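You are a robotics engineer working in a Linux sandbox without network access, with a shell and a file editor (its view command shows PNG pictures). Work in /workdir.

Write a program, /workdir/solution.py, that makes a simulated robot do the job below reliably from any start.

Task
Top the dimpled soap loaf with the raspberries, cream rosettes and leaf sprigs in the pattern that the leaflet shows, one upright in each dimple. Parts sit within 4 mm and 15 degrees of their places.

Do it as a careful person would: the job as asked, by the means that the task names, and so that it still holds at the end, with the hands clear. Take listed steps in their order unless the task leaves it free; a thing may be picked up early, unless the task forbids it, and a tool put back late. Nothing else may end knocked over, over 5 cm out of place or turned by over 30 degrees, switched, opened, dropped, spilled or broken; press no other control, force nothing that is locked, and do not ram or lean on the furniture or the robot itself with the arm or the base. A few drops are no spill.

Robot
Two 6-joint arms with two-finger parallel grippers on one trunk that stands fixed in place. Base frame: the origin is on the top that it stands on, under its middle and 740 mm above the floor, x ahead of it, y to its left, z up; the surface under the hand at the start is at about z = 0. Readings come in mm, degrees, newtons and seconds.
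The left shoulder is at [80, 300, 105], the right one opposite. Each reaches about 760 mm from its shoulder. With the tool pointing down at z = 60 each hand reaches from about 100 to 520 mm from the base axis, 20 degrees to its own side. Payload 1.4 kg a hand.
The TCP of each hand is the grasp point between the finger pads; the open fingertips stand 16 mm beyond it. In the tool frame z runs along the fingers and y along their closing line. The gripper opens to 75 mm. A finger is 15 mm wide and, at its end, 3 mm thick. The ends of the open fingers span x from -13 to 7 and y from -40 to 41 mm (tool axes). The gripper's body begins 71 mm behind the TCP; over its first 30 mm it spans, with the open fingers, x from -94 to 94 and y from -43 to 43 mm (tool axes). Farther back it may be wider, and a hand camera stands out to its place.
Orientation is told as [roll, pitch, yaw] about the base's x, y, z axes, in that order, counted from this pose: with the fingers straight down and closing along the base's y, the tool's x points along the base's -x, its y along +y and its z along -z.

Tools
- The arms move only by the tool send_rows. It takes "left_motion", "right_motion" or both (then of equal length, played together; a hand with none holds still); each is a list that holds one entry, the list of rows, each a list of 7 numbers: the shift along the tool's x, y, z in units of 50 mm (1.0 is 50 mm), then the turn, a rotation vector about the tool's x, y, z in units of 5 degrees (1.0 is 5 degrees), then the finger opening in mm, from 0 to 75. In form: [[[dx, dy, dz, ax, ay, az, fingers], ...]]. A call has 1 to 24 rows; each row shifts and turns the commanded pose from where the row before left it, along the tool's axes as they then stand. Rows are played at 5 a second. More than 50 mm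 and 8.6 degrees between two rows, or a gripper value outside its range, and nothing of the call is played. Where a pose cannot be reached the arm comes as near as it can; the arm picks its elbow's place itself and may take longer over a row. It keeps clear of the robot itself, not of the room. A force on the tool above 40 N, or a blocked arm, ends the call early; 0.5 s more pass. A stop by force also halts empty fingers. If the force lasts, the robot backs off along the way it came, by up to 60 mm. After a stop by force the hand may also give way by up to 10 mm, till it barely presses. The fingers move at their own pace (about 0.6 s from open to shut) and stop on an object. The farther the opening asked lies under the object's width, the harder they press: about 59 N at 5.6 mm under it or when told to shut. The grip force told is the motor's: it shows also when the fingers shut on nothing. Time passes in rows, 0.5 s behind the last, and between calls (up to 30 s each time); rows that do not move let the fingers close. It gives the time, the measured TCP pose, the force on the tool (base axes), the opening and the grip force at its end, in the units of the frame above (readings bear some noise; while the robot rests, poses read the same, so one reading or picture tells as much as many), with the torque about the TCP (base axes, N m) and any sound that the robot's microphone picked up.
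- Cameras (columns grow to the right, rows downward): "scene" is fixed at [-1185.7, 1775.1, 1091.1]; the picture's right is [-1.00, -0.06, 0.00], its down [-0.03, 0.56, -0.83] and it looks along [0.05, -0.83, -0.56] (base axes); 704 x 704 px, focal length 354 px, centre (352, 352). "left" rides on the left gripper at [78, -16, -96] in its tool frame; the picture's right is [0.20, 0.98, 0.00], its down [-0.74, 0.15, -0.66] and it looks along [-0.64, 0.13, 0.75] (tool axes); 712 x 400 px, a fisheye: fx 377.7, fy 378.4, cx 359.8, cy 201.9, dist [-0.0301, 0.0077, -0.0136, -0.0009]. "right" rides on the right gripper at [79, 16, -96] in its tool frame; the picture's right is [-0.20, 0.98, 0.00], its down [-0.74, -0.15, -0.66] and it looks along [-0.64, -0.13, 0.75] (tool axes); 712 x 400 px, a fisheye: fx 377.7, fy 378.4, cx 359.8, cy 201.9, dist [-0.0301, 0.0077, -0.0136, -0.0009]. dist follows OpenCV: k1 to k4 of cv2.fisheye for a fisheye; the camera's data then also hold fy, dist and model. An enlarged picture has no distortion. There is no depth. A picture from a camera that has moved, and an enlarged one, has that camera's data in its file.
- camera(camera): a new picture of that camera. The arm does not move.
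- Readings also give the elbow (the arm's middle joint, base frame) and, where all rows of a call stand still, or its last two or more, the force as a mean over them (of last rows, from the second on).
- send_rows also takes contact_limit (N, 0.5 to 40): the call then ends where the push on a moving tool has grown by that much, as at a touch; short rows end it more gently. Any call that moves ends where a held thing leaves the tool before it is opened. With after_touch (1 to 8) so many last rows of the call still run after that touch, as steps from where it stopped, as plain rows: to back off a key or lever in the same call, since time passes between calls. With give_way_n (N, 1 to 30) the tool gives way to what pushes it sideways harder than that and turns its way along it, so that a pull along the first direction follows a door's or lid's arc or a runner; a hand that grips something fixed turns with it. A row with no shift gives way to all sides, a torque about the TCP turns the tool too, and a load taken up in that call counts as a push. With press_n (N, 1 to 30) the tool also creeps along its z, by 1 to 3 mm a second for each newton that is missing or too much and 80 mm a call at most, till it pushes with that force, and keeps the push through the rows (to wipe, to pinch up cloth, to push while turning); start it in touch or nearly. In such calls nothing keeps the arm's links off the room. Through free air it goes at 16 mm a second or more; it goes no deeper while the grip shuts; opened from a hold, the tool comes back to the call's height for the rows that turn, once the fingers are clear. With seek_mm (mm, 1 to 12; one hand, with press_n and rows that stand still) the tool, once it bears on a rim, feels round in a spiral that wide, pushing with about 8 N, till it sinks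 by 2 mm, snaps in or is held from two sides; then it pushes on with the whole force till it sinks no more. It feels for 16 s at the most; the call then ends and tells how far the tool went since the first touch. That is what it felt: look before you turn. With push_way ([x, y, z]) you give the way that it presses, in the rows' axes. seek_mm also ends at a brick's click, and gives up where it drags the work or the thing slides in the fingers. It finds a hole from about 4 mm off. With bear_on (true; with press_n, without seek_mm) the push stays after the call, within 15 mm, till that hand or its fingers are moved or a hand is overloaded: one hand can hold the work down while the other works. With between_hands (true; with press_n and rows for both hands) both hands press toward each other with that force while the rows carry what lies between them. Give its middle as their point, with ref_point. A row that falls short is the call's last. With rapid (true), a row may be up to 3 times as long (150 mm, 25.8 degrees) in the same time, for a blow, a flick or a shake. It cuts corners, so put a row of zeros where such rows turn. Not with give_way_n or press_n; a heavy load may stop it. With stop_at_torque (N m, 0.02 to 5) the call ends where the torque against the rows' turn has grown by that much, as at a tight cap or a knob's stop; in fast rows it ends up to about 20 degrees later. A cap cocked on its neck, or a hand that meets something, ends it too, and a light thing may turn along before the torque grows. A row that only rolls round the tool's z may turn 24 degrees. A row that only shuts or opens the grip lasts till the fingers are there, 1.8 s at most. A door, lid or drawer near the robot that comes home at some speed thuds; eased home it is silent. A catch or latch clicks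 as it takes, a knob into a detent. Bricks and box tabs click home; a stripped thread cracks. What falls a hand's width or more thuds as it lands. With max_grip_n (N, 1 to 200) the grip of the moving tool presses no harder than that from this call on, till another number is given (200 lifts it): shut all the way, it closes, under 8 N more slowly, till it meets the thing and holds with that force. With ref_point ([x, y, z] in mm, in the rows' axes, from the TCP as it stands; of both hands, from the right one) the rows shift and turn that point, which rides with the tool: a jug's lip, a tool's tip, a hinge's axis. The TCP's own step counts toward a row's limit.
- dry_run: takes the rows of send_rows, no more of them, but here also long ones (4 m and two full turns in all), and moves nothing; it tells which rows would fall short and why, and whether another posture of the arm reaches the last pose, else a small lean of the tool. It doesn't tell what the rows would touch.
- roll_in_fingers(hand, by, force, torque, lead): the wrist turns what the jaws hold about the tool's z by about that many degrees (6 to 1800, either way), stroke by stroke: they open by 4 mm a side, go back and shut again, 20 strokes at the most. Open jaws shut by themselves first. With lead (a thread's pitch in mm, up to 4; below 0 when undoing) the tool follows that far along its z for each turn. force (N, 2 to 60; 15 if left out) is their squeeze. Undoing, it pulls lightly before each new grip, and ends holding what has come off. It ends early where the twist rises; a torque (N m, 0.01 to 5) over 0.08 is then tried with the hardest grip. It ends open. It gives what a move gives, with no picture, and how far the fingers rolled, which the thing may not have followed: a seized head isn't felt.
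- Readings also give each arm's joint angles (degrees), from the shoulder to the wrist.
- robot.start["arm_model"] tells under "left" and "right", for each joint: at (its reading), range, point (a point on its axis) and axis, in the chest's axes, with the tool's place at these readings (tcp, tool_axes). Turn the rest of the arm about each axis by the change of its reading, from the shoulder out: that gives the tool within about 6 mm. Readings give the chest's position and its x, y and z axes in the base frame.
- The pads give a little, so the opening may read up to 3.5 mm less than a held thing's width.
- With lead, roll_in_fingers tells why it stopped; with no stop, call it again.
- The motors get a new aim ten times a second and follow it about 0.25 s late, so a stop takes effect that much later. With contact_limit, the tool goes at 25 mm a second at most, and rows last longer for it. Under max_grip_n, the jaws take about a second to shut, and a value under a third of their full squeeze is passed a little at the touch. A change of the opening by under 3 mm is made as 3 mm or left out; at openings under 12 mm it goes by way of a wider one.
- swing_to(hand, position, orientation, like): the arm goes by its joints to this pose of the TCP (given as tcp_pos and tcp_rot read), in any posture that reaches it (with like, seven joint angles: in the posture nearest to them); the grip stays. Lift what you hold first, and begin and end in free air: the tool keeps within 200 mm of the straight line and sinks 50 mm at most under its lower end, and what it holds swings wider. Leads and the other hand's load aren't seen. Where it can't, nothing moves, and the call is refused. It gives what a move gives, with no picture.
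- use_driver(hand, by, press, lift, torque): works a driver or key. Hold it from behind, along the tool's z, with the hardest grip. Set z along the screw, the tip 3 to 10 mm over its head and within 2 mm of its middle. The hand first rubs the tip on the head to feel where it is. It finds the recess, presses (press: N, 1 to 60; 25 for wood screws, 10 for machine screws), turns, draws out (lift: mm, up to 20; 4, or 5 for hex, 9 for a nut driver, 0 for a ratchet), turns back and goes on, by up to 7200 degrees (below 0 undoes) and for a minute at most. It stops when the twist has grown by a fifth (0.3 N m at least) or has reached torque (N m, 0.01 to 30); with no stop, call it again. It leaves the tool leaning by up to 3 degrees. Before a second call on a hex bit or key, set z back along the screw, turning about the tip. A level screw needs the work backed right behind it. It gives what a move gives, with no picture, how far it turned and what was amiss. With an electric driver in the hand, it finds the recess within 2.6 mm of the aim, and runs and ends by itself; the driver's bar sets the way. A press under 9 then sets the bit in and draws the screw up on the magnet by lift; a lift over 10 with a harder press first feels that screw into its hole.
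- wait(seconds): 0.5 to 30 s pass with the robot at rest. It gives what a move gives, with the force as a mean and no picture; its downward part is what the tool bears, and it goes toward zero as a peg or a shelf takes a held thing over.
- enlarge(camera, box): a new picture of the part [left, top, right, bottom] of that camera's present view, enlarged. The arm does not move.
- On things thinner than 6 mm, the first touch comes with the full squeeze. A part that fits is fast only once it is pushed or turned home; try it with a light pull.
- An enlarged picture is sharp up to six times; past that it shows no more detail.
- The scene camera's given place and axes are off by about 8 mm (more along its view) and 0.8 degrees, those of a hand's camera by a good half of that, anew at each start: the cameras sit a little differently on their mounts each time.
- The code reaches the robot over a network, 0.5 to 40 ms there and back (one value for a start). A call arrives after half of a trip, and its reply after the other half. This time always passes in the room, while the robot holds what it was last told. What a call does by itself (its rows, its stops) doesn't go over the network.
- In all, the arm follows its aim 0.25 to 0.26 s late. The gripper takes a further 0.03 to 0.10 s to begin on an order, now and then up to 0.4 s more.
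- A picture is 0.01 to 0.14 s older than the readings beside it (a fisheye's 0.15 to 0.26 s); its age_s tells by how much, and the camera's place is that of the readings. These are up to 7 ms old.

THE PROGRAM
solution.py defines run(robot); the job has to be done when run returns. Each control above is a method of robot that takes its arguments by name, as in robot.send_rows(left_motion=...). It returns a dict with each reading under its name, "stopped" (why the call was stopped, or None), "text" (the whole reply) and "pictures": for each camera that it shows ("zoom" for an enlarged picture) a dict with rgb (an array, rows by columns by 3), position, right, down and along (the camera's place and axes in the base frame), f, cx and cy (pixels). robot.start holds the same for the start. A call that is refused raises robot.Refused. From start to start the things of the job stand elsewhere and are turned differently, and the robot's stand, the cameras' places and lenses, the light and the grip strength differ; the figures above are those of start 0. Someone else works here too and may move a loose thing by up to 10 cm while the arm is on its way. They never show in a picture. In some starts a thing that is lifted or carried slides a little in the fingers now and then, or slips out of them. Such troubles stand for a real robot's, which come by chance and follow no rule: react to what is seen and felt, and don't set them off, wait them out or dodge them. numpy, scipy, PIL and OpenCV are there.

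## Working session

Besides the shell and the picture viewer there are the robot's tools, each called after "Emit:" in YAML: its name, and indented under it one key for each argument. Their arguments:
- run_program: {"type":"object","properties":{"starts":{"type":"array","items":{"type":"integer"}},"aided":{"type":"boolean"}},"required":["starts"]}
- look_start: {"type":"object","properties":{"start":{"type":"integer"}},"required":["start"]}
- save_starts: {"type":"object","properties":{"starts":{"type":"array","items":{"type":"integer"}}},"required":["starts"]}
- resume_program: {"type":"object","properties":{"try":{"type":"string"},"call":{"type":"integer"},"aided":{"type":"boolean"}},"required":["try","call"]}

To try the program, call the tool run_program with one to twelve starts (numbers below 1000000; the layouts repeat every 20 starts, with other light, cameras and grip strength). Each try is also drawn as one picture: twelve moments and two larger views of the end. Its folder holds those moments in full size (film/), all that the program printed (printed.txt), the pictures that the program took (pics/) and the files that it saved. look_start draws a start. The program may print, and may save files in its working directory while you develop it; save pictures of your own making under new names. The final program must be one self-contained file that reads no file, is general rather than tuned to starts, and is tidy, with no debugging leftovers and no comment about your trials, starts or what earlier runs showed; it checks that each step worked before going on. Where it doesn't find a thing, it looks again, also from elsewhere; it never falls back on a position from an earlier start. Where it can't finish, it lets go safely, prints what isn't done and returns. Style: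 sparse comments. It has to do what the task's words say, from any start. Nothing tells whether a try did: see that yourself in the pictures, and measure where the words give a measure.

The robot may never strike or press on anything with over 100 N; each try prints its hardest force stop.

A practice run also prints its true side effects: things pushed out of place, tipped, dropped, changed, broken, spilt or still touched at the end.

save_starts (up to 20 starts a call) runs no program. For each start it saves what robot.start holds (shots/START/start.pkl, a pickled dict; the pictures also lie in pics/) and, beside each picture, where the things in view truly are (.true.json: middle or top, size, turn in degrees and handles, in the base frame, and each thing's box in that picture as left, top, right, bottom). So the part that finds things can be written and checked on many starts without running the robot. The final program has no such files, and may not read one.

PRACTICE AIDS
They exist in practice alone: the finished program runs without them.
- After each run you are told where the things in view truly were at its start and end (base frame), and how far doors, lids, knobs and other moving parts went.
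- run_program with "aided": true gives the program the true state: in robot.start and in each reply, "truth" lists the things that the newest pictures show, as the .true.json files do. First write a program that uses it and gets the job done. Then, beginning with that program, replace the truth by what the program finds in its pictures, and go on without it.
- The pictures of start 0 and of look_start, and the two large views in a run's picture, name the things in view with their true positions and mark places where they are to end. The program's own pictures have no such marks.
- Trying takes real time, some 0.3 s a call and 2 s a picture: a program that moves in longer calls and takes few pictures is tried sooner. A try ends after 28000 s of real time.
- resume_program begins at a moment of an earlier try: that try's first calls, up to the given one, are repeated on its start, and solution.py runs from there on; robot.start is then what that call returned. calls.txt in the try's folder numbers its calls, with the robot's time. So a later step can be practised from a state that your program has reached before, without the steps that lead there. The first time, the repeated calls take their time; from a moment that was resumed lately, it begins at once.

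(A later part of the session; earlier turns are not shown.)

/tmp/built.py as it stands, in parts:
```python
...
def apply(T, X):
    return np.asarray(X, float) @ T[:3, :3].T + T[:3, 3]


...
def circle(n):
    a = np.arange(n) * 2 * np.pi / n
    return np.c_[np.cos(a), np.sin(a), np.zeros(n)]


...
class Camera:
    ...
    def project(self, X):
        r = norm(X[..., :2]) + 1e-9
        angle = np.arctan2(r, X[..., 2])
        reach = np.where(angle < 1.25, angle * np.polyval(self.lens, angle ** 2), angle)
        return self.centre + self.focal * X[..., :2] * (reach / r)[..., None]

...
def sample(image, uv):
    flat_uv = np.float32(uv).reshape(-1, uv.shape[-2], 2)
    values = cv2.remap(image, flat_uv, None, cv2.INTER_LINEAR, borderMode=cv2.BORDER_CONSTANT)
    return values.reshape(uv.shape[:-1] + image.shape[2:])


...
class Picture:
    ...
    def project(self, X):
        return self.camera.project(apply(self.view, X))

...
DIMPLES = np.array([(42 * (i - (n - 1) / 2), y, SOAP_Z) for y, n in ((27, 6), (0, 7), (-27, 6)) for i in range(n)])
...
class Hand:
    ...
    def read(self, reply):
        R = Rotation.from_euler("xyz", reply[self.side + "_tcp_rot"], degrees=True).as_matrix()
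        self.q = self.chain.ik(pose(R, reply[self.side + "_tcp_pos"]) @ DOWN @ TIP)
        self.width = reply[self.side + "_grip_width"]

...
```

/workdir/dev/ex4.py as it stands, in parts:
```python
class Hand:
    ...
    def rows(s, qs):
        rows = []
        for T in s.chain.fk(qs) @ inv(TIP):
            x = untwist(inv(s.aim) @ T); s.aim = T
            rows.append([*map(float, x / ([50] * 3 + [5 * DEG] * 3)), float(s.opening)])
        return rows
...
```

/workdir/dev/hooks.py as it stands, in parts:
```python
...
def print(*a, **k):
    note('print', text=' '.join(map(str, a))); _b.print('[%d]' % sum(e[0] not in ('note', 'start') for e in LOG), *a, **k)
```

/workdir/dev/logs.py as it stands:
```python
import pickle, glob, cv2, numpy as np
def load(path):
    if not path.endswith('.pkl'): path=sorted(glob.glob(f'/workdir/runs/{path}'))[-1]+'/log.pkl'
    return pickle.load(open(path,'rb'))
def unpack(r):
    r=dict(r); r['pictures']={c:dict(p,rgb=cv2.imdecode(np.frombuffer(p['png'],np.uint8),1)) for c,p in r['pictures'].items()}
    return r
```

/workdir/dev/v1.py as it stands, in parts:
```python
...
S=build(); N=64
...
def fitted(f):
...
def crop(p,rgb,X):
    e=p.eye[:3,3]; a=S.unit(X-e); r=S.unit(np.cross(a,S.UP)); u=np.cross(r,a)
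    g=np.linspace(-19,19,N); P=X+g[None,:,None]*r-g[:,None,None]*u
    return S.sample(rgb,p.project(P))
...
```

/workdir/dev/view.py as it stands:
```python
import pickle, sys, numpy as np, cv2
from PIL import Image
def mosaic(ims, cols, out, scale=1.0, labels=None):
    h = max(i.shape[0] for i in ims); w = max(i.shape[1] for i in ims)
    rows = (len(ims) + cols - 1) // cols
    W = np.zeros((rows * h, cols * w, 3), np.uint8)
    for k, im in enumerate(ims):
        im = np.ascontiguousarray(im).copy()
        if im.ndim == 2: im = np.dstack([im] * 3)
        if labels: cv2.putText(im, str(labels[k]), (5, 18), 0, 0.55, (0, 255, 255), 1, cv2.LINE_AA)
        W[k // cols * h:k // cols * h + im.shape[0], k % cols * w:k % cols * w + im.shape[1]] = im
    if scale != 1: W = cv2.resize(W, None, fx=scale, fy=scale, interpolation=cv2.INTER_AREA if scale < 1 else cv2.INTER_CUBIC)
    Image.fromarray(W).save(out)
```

View /workdir/runs/037_start202/film.png

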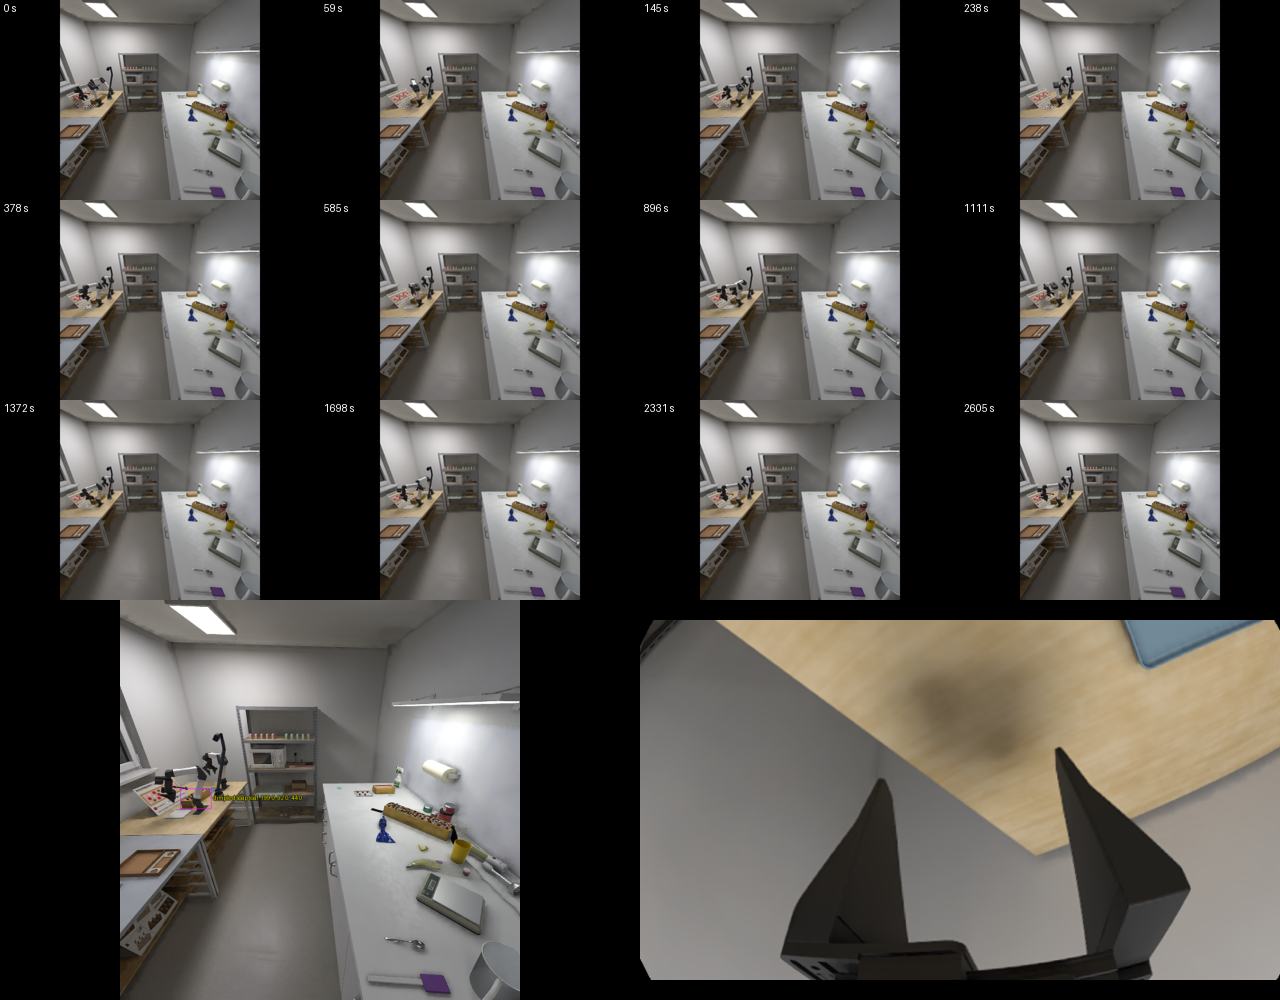

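```bash
cd /workdir; md5sum solution.py dev/old/final_037.py; wc -l solution.py; ls -la pics/va.png pics/vb.png; ls runs/037_start202/pics | tail -12; tail -20 runs/037_start202/printed.txt
```

```text
db177c1e20bef5c550a59a0c057a4b73  solution.py
db177c1e20bef5c550a59a0c057a4b73  dev/old/final_037.py
1880 solution.py
-rw-r--r-- 1 agent agent 1490117 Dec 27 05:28 pics/va.png
-rw-r--r-- 1 agent agent 1204784 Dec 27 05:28 pics/vb.png
984_left.json
984_left.png
986_left.json
986_left.png
989_left.json
989_left.png
992_left.json
992_left.png
995_left.json
995_left.png
999_left.json
999_left.png
a raspberry doesn't look as expected
the right hand was stopped: stopped in row 17 (right hand): the held thing left the tool; the commanded pose is now the measured one
a cream rosette doesn't look as expected
the left hand was stopped: stopped in row 9 (left hand): the force on the tool passed its limit at 42 N (the readings are from after the stop); the commanded pose is now the measured one
the fingers missed a cream rosette
the fingers missed a cream rosette
a cream rosette doesn't look as expected
the left hand was stopped: stopped in row 9 (left hand): the force on the tool passed its limit at 41 N (the readings are from after the stop); the commanded pose is now the measured one
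the fingers missed a cream rosette
no part can be brought to its dimple
no part can be brought to its dimple
no part can be brought to its dimple
Not topped: dimples 1
```

View /workdir/pics/va.png

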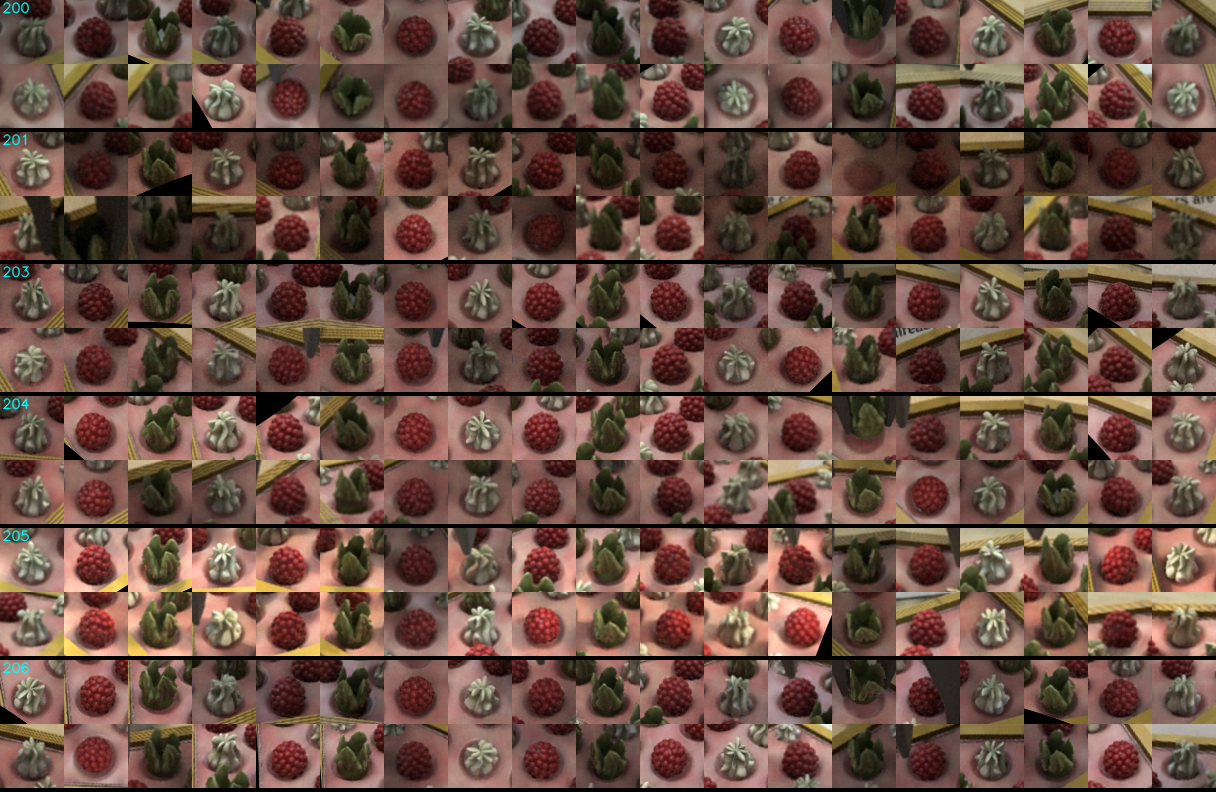

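View /workdir/pics/vb.png

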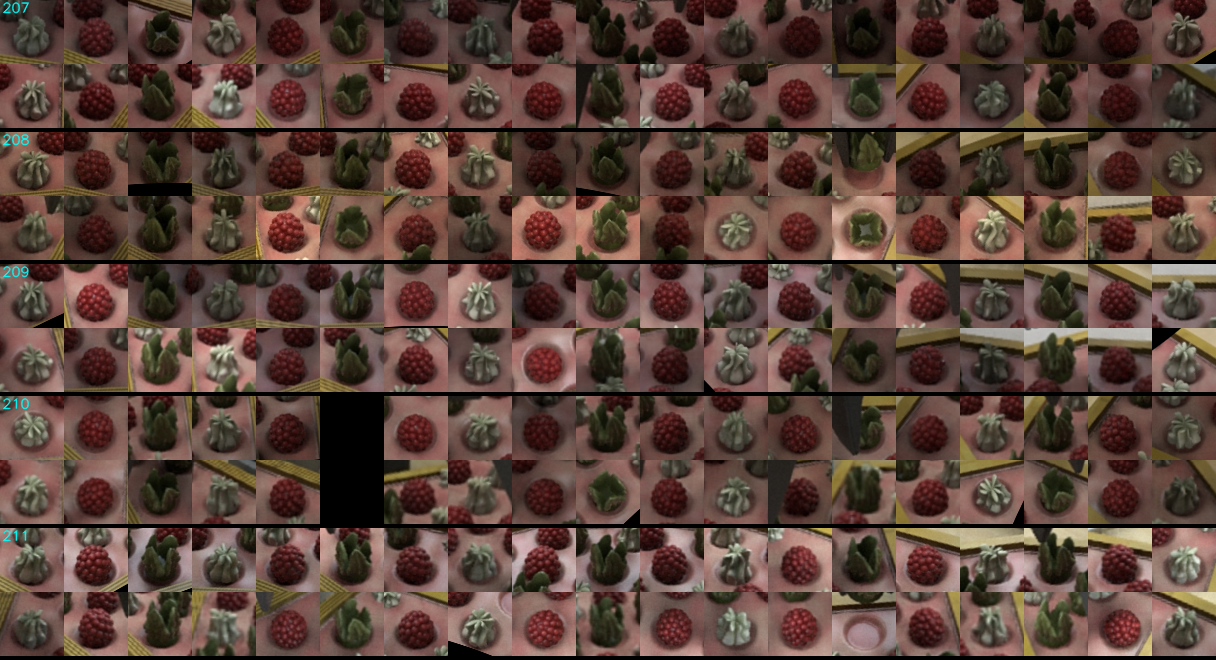

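```bash
cd /workdir; ls -t dev/*.py | head -20; ls runs/037_start201; grep -l "va.png\|argv" dev/*.py | head -30; ls runs | tail -15
```

```text
dev/final.py
dev/p7_job.py
dev/ex15.py
dev/p9_job.py
dev/n13.py
dev/r4.py
dev/n12.py
dev/n11.py
dev/n10.py
dev/n9.py
dev/r3.py
dev/r2.py
dev/r1.py
dev/n7.py
dev/n8.py
dev/k5.py
dev/k8.py
dev/k7.py
dev/k6.py
dev/v1.py
calls.txt
film
film.png
pics
printed.txt
solution.py
dev/a1.py
dev/a2.py
dev/a3.py
dev/a4.py
dev/a5.py
dev/a6.py
dev/b1.py
dev/b2.py
dev/c6.py
dev/c8.py
dev/d1.py
dev/d2.py
dev/f2.py
dev/g0.py
dev/g1.py
dev/g2.py
dev/g4.py
dev/g5.py
dev/h1.py
dev/h2.py
dev/i1.py
dev/i4.py
dev/i5.py
dev/k1.py
dev/k2.py
dev/k3.py
dev/k4.py
dev/k5.py
dev/k6.py
dev/k7.py
036_start170
036_start171
036_start173
037_start200
037_start201
037_start202
037_start203
037_start204
037_start205
037_start206
037_start207
037_start208
037_start209
037_start210
037_start211
```

```bash
cd /workdir; cat dev/v1.py; echo ------; cat runs/037_start210/printed.txt; echo -----; cat runs/037_start211/printed.txt; ls runs/037_start210/film; tail -8 runs/037_start210/calls.txt | cut -c1-200
```

```text
"""end state from a try's own last pictures: a row of 19 crops a view. v1.py OUT RUN..."""
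from lib import *
from view import mosaic
import sys,json
from PIL import Image
S=build(); N=64
def tail(path):
    calls=[l.split()[-1] for l in open(path+'/calls.txt') if l[0].isdigit()]
    files=sorted(glob.glob(path+'/pics/*.png'),key=lambda f:int(os.path.basename(f).split('_')[0]))
    return [f for f in files if 'scene' not in f][-14:]
def fitted(f):
    d=json.load(open(f[:-3]+'json')); d['rgb']=np.array(Image.open(f).convert('RGB'))
    eye=S.pose(S.Rotation.from_matrix(np.c_[d['right'],d['down'],d['along']]).as_matrix(),d['position'])
    s=1 if 'left' in f else -1
    R=np.array([[0.2*s,0.98,0],[-0.74,0.15*s,-0.66],[-0.64,0.13*s,0.75]]).T
    hand=eye@S.inv(S.pose(S.Rotation.from_matrix(R).as_matrix(),(78,-16*s,-112)))
    cam=S.Camera(d,hand); p=S.Picture(cam,d['rgb'],75,hand); cam.cast+=S.white_balance(p); p=S.Picture(cam,d['rgb'],75,hand)
    loaf=S.Loaf(); free=p.free()
    for g in loaf.guesses(p,free):
        fit=S.fit_outline([(p,free,S.partial(loaf.outline,p))],g,p.hand,np.repeat((20,0.06),3),(14,10,8,6,4,3,2.5,2))
        if fit.share(fit.group==0,12)>0.45 and fit.share(fit.group==1)>0.55:
            T=fit.T if fit.T[1,0]>-0.05 else fit.T@S.turn(2,np.pi)
            return p,d['rgb'],T,free
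def crop(p,rgb,X):
    e=p.eye[:3,3]; a=S.unit(X-e); r=S.unit(np.cross(a,S.UP)); u=np.cross(r,a)
    g=np.linspace(-19,19,N); P=X+g[None,:,None]*r-g[:,None,None]*u
    return S.sample(rgb,p.project(P))
rows=[]
for path in runs(*sys.argv[2:]):
    V=[]
    for f in tail(path)[::-1]:
        v=fitted(f)
        if v: V.append(v)
    A,B=[],[]
    for D in S.DIMPLES:
        c=[]
        for k,(p,rgb,T,free) in enumerate(V):
            X=S.apply(T,D+7*S.UP); w=p.eye[:3,3]-X
            if S.sample(free,p.project(X+12*S.circle(8))).min()>1: c.append((S.norm(w)*(1+1.5*max(S.unit(w)[2]-0.75,0))+12*max(k-6,0),k,X,S.unit(w[:2])))
        c.sort(key=lambda a:a[0])
        if c:
            b=min(c[1:] or c,key=lambda a:a[0]*(1+0.8*abs(a[3]@c[0][3])))
        for out,v in (A,c and c[0]),(B,c and b):
            out.append(crop(V[v[1]][0],V[v[1]][1],v[2]) if c else np.zeros((N,N,3),np.uint8))
    im=np.ascontiguousarray(np.vstack([np.hstack(A),np.hstack(B),np.zeros((4,19*N,3),np.uint8)]))
    cv2.putText(im,path.split('start')[-1],(2,12),0,0.45,(0,255,255),1,cv2.LINE_AA); rows.append(im)
Image.fromarray(np.vstack(rows)).save('../pics/'+sys.argv[1]+'.png')
------
the right hand was stopped: stopped in row 3 (right hand): the held thing left the tool; the commanded pose is now the measured one
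a leaf sprig has slid and needs a new grip
-----
a leaf sprig doesn't look as expected
00_0s.png
01_44s.png
02_78s.png
03_129s.png
04_192s.png
05_269s.png
06_335s.png
07_462s.png
08_633s.png
09_823s.png
10_913s.png
11_1053s.png
611 1028.3 s send_rows
612 1029.0 s send_rows
613 1029.1 s camera
614 1034.8 s send_rows
615 1037.6 s send_rows
616 1037.6 s camera
617 1051.5 s send_rows
618 1052.6 s send_rows
```

```bash
cd /workdir; cat > dev/v2.py <<'E'
import sys,glob,os,cv2,numpy as np
from PIL import Image
out=sys.argv[1]; n=int(sys.argv[2]); rows=[]
for s in sys.argv[3:]:
    f=sorted([x for x in glob.glob(f'/workdir/runs/037_start{s}/pics/*.png') if 'scene' not in x],key=lambda f:int(os.path.basename(f).split('_')[0]))[-n:]
    ims=[]
    for x in f:
        im=np.array(Image.open(x).convert('RGB')).astype(float)
        im=np.ascontiguousarray((255*(im/255)**0.75).astype(np.uint8))
        cv2.putText(im,f'{s} '+os.path.basename(x),(4,16),0,0.55,(0,255,255),1,cv2.LINE_AA); ims.append(im)
    for i in range(0,n,2): rows.append(np.hstack(ims[i:i+2]))
Image.fromarray(np.vstack(rows)).save(f'/workdir/pics/{out}.png')
E
python3 dev/v2.py vc 4 210; python3 dev/v2.py vd 2 211 201; python3 dev/v2.py ve 4 202
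```

```text
(no output)
```

View /workdir/pics/vc.png

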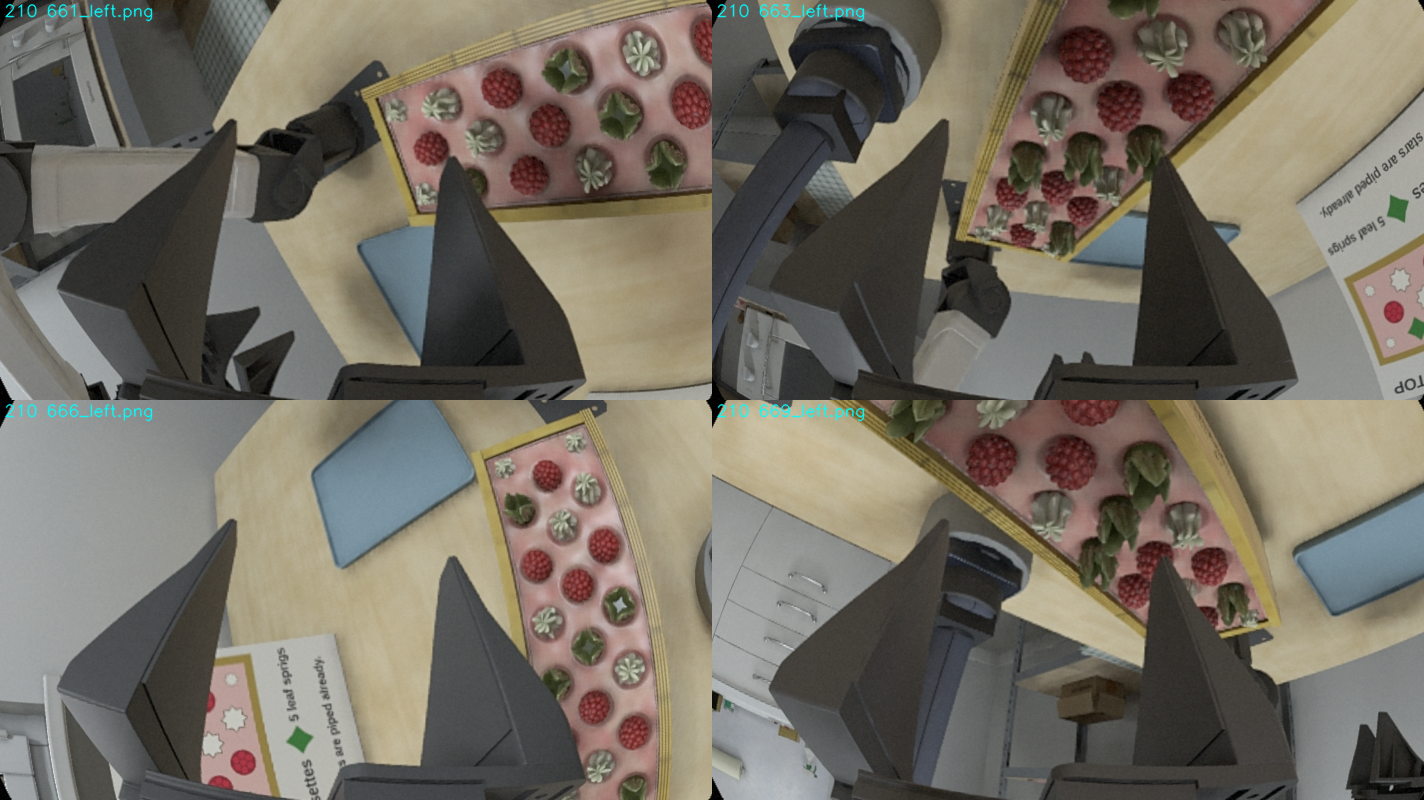

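View /workdir/pics/vd.png

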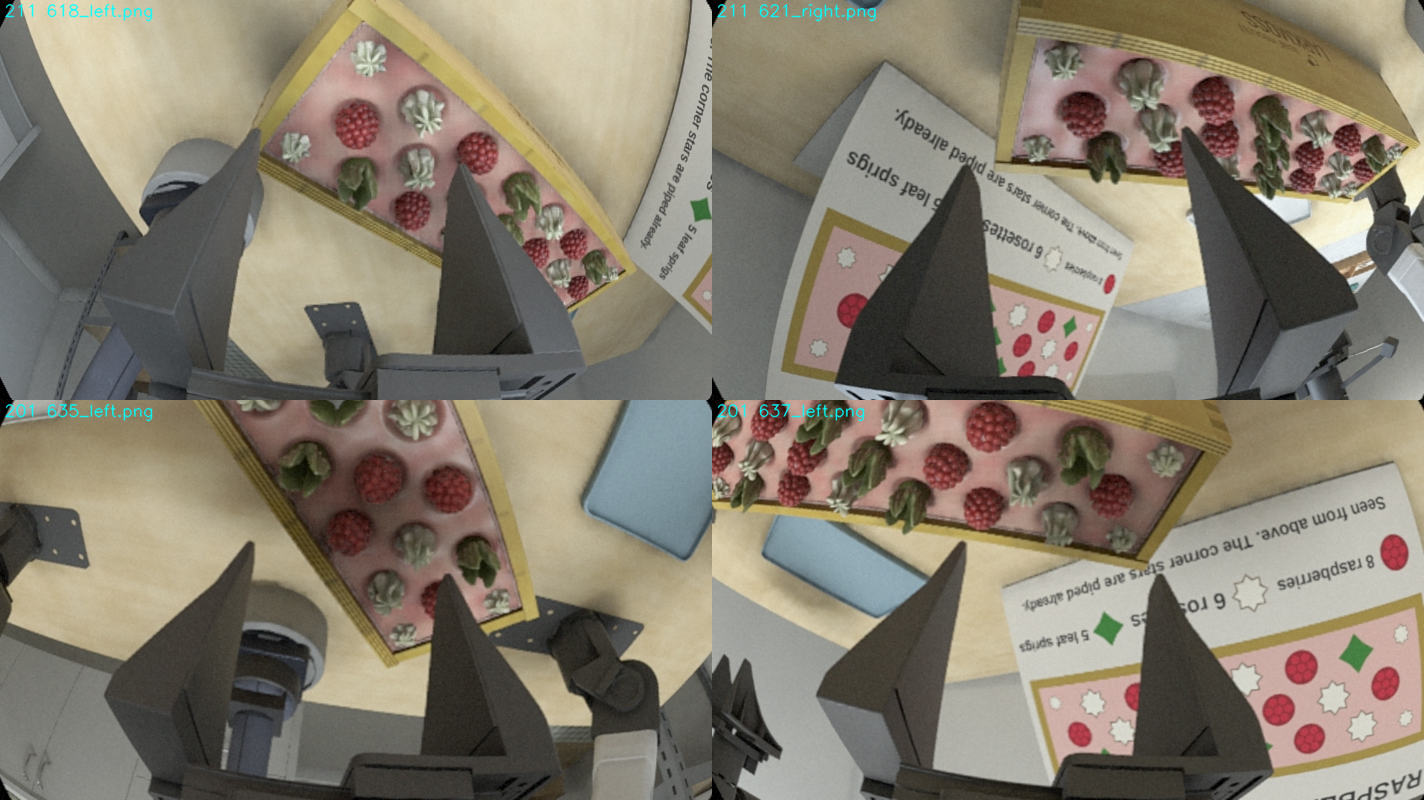

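```bash
cd /workdir; python3 dev/v2.py vf 10 210; python3 - <<'E'
from PIL import Image
im=Image.open('/workdir/pics/vf.png'); im.crop((0,0,1424,1200)).save('/workdir/pics/vf1.png')
E
```

```text
(no output)
```

View /workdir/pics/vf1.png

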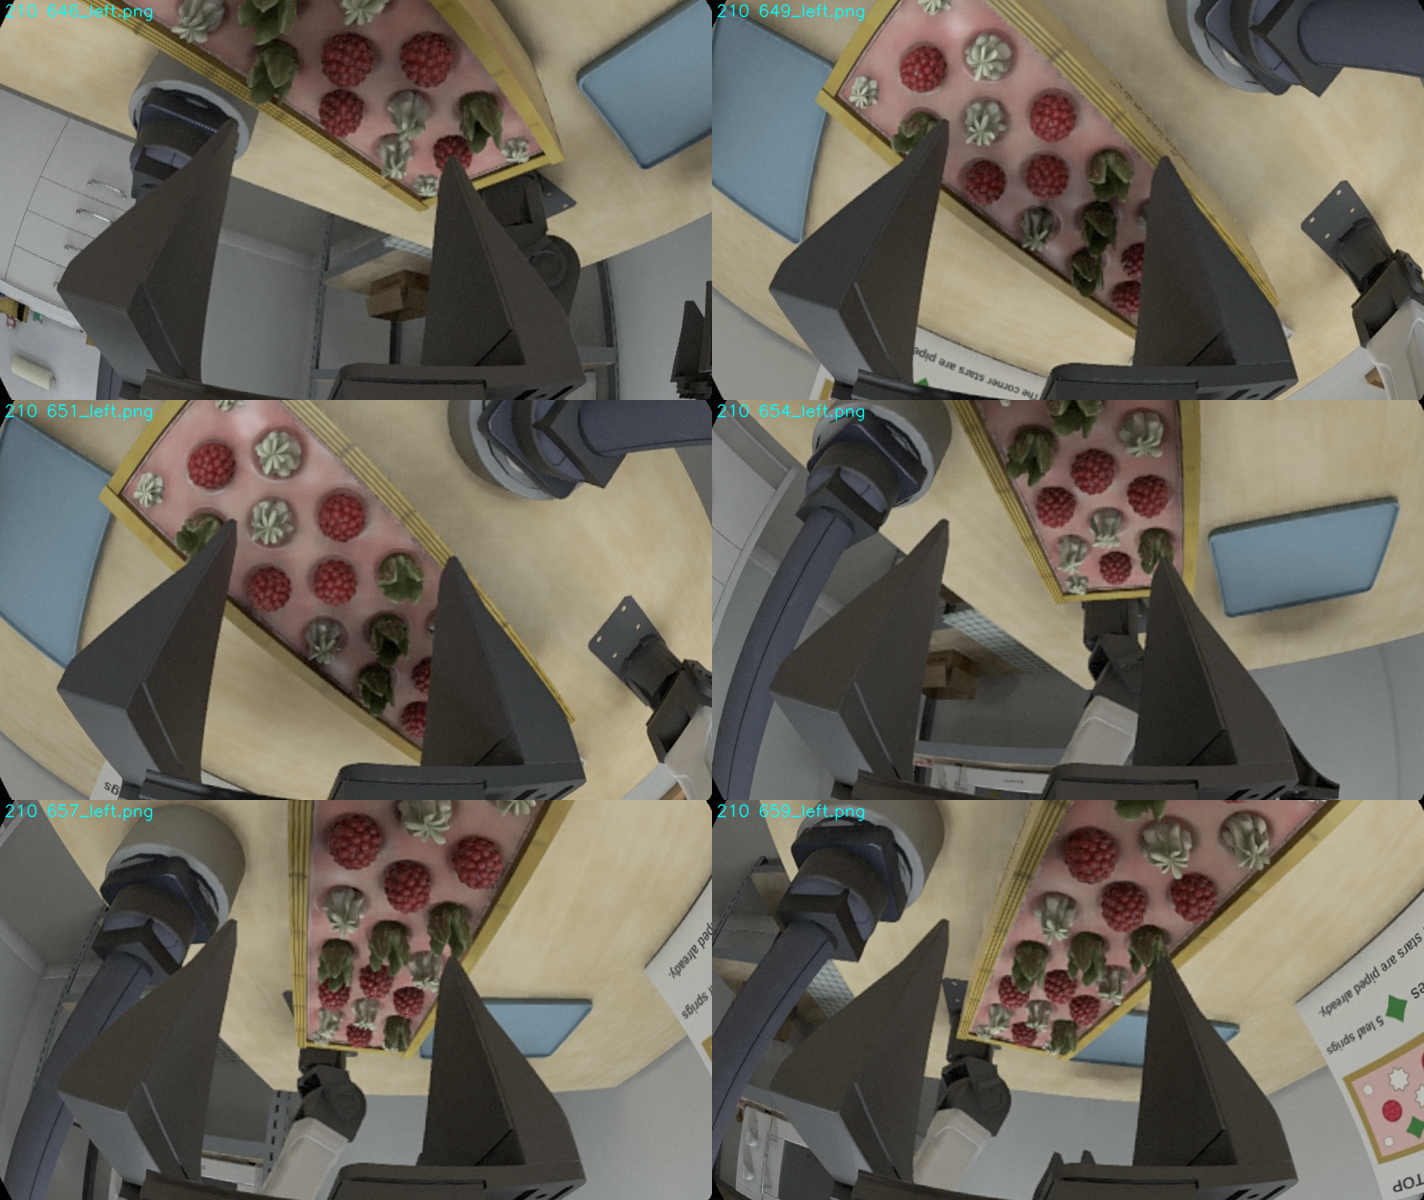

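View /workdir/pics/ve.png

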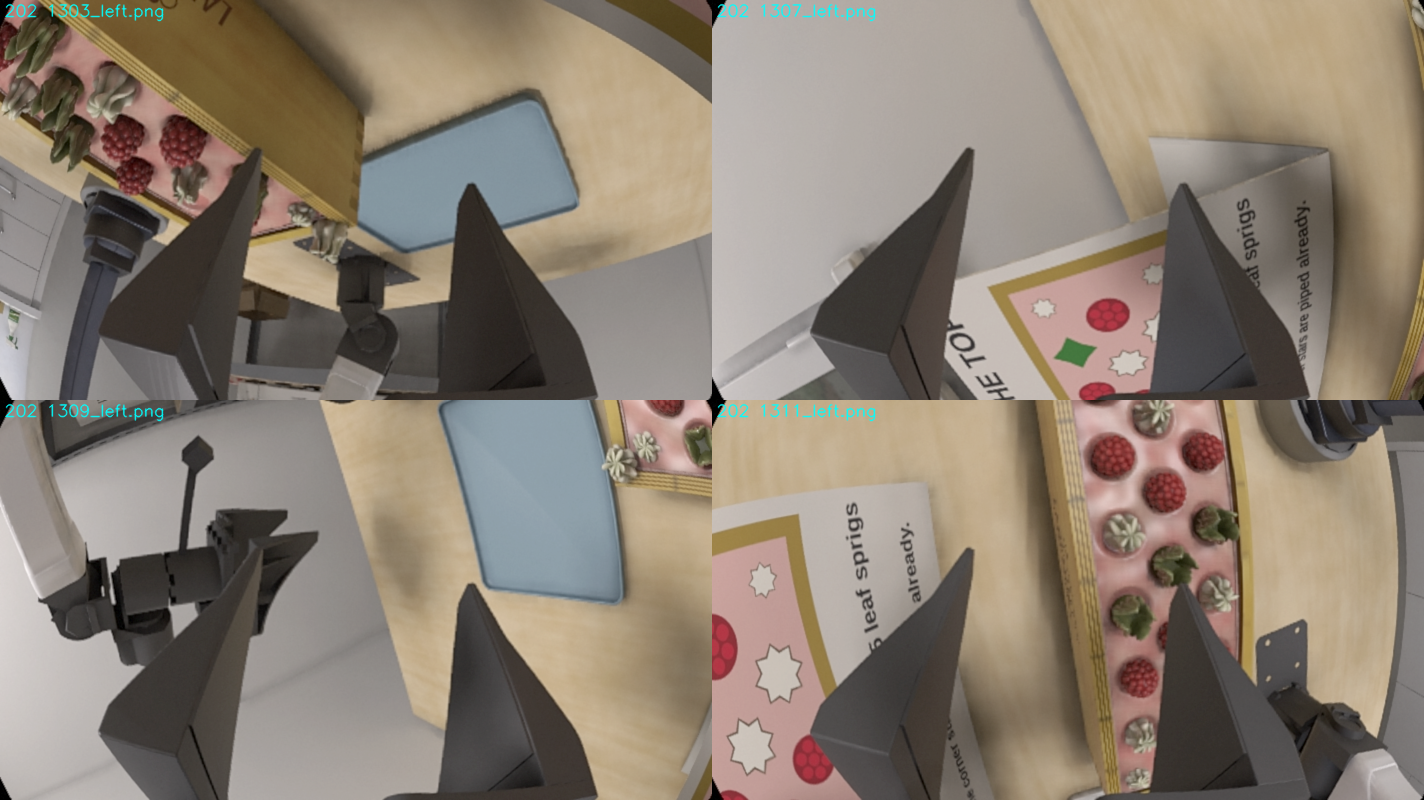

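```bash
cd /workdir/dev; cat > v3.py <<'E'
from lib import *
import sys,json
from PIL import Image
src=open('v1.py').read().split('rows=[]')[0].replace('N=64','N=150')
exec(src)
path='/workdir/runs/037_start210'
files=sorted([x for x in glob.glob(path+'/pics/*.png') if 'scene' not in x],key=lambda f:int(os.path.basename(f).split('_')[0]))
out=[]
for f in files[::-1][:70]:
    v=fitted(f)
    if not v: continue
    p,rgb,T,free=v
    X=S.apply(T,S.DIMPLES[5]+7*S.UP)
    if S.sample(free,p.project(X+8*S.circle(8))).min()>0:
        c=np.ascontiguousarray((255*(crop(p,rgb,X)/255.)**0.75).astype(np.uint8))
        cv2.putText(c,os.path.basename(f)[:-4],(2,12),0,0.45,(0,255,255),1,cv2.LINE_AA); out.append(c)
    if len(out)==8: break
print(len(out))
Image.fromarray(np.hstack(out)).save('../pics/vg.png')
E
timeout 400 python3 v3.py
```

```text
3
```

View /workdir/pics/vg.png

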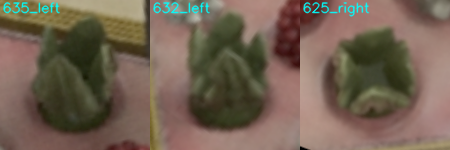

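```bash
cd /workdir; python3 -m py_compile solution.py && echo compiles; cmp solution.py runs/037_start211/solution.py && echo same_as_tried; grep -nE "open\(|pickle|truth|\.save\(|imwrite|np\.load|start ?[0-9]" solution.py | head; grep -c '#' solution.py; grep -n '#' solution.py | head -40; grep -n "print(" solution.py
```

```text
compiles
same_as_tried
19
21:# ---------------------------------------------------------------- geometry
164:# ---------------------------------------------------------------- cameras
166:# Cross sections of a finger: z, then x from, x to and y of its inner face and of its outer face.
229:# Weights on a picture's tones: log red, green and blue, and roughness.
269:# ---------------------------------------------------------------- fitting outlines to pictures
375:# ---------------------------------------------------------------- the loaf and the trays
492:# ---------------------------------------------------------------- where the hands truly are
494:# Rows: joint offsets, sag per N m, backlash, and what is left at the fingertips.
573:# ---------------------------------------------------------------- the toppings
577:# Radius against height, and how far a part's outline strays from that at its foot and at its top.
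690:# ---------------------------------------------------------------- the leaflet
745:# ---------------------------------------------------------------- moving a hand
888:# ---------------------------------------------------------------- what stands on the table
1013:# ---------------------------------------------------------------- getting about
1078:# ---------------------------------------------------------------- looking
1381:# ---------------------------------------------------------------- planning
1570:# ---------------------------------------------------------------- the job
1572:# By kind: how far below its seat a part is aimed, what its height, tilt and offset seem to add up to
1573:# once it is seated, and by how much its outline then fits better as standing than as lying.
1783:                print(f"the {NAMES[self.scene.pattern[i]]} in dimple {i + 1} may not sit right")
1857:                print(f"Not {state}: dimples", ", ".join(str(i + 1) for i in sorted(dimples)))
1872:                print(mishap)
```

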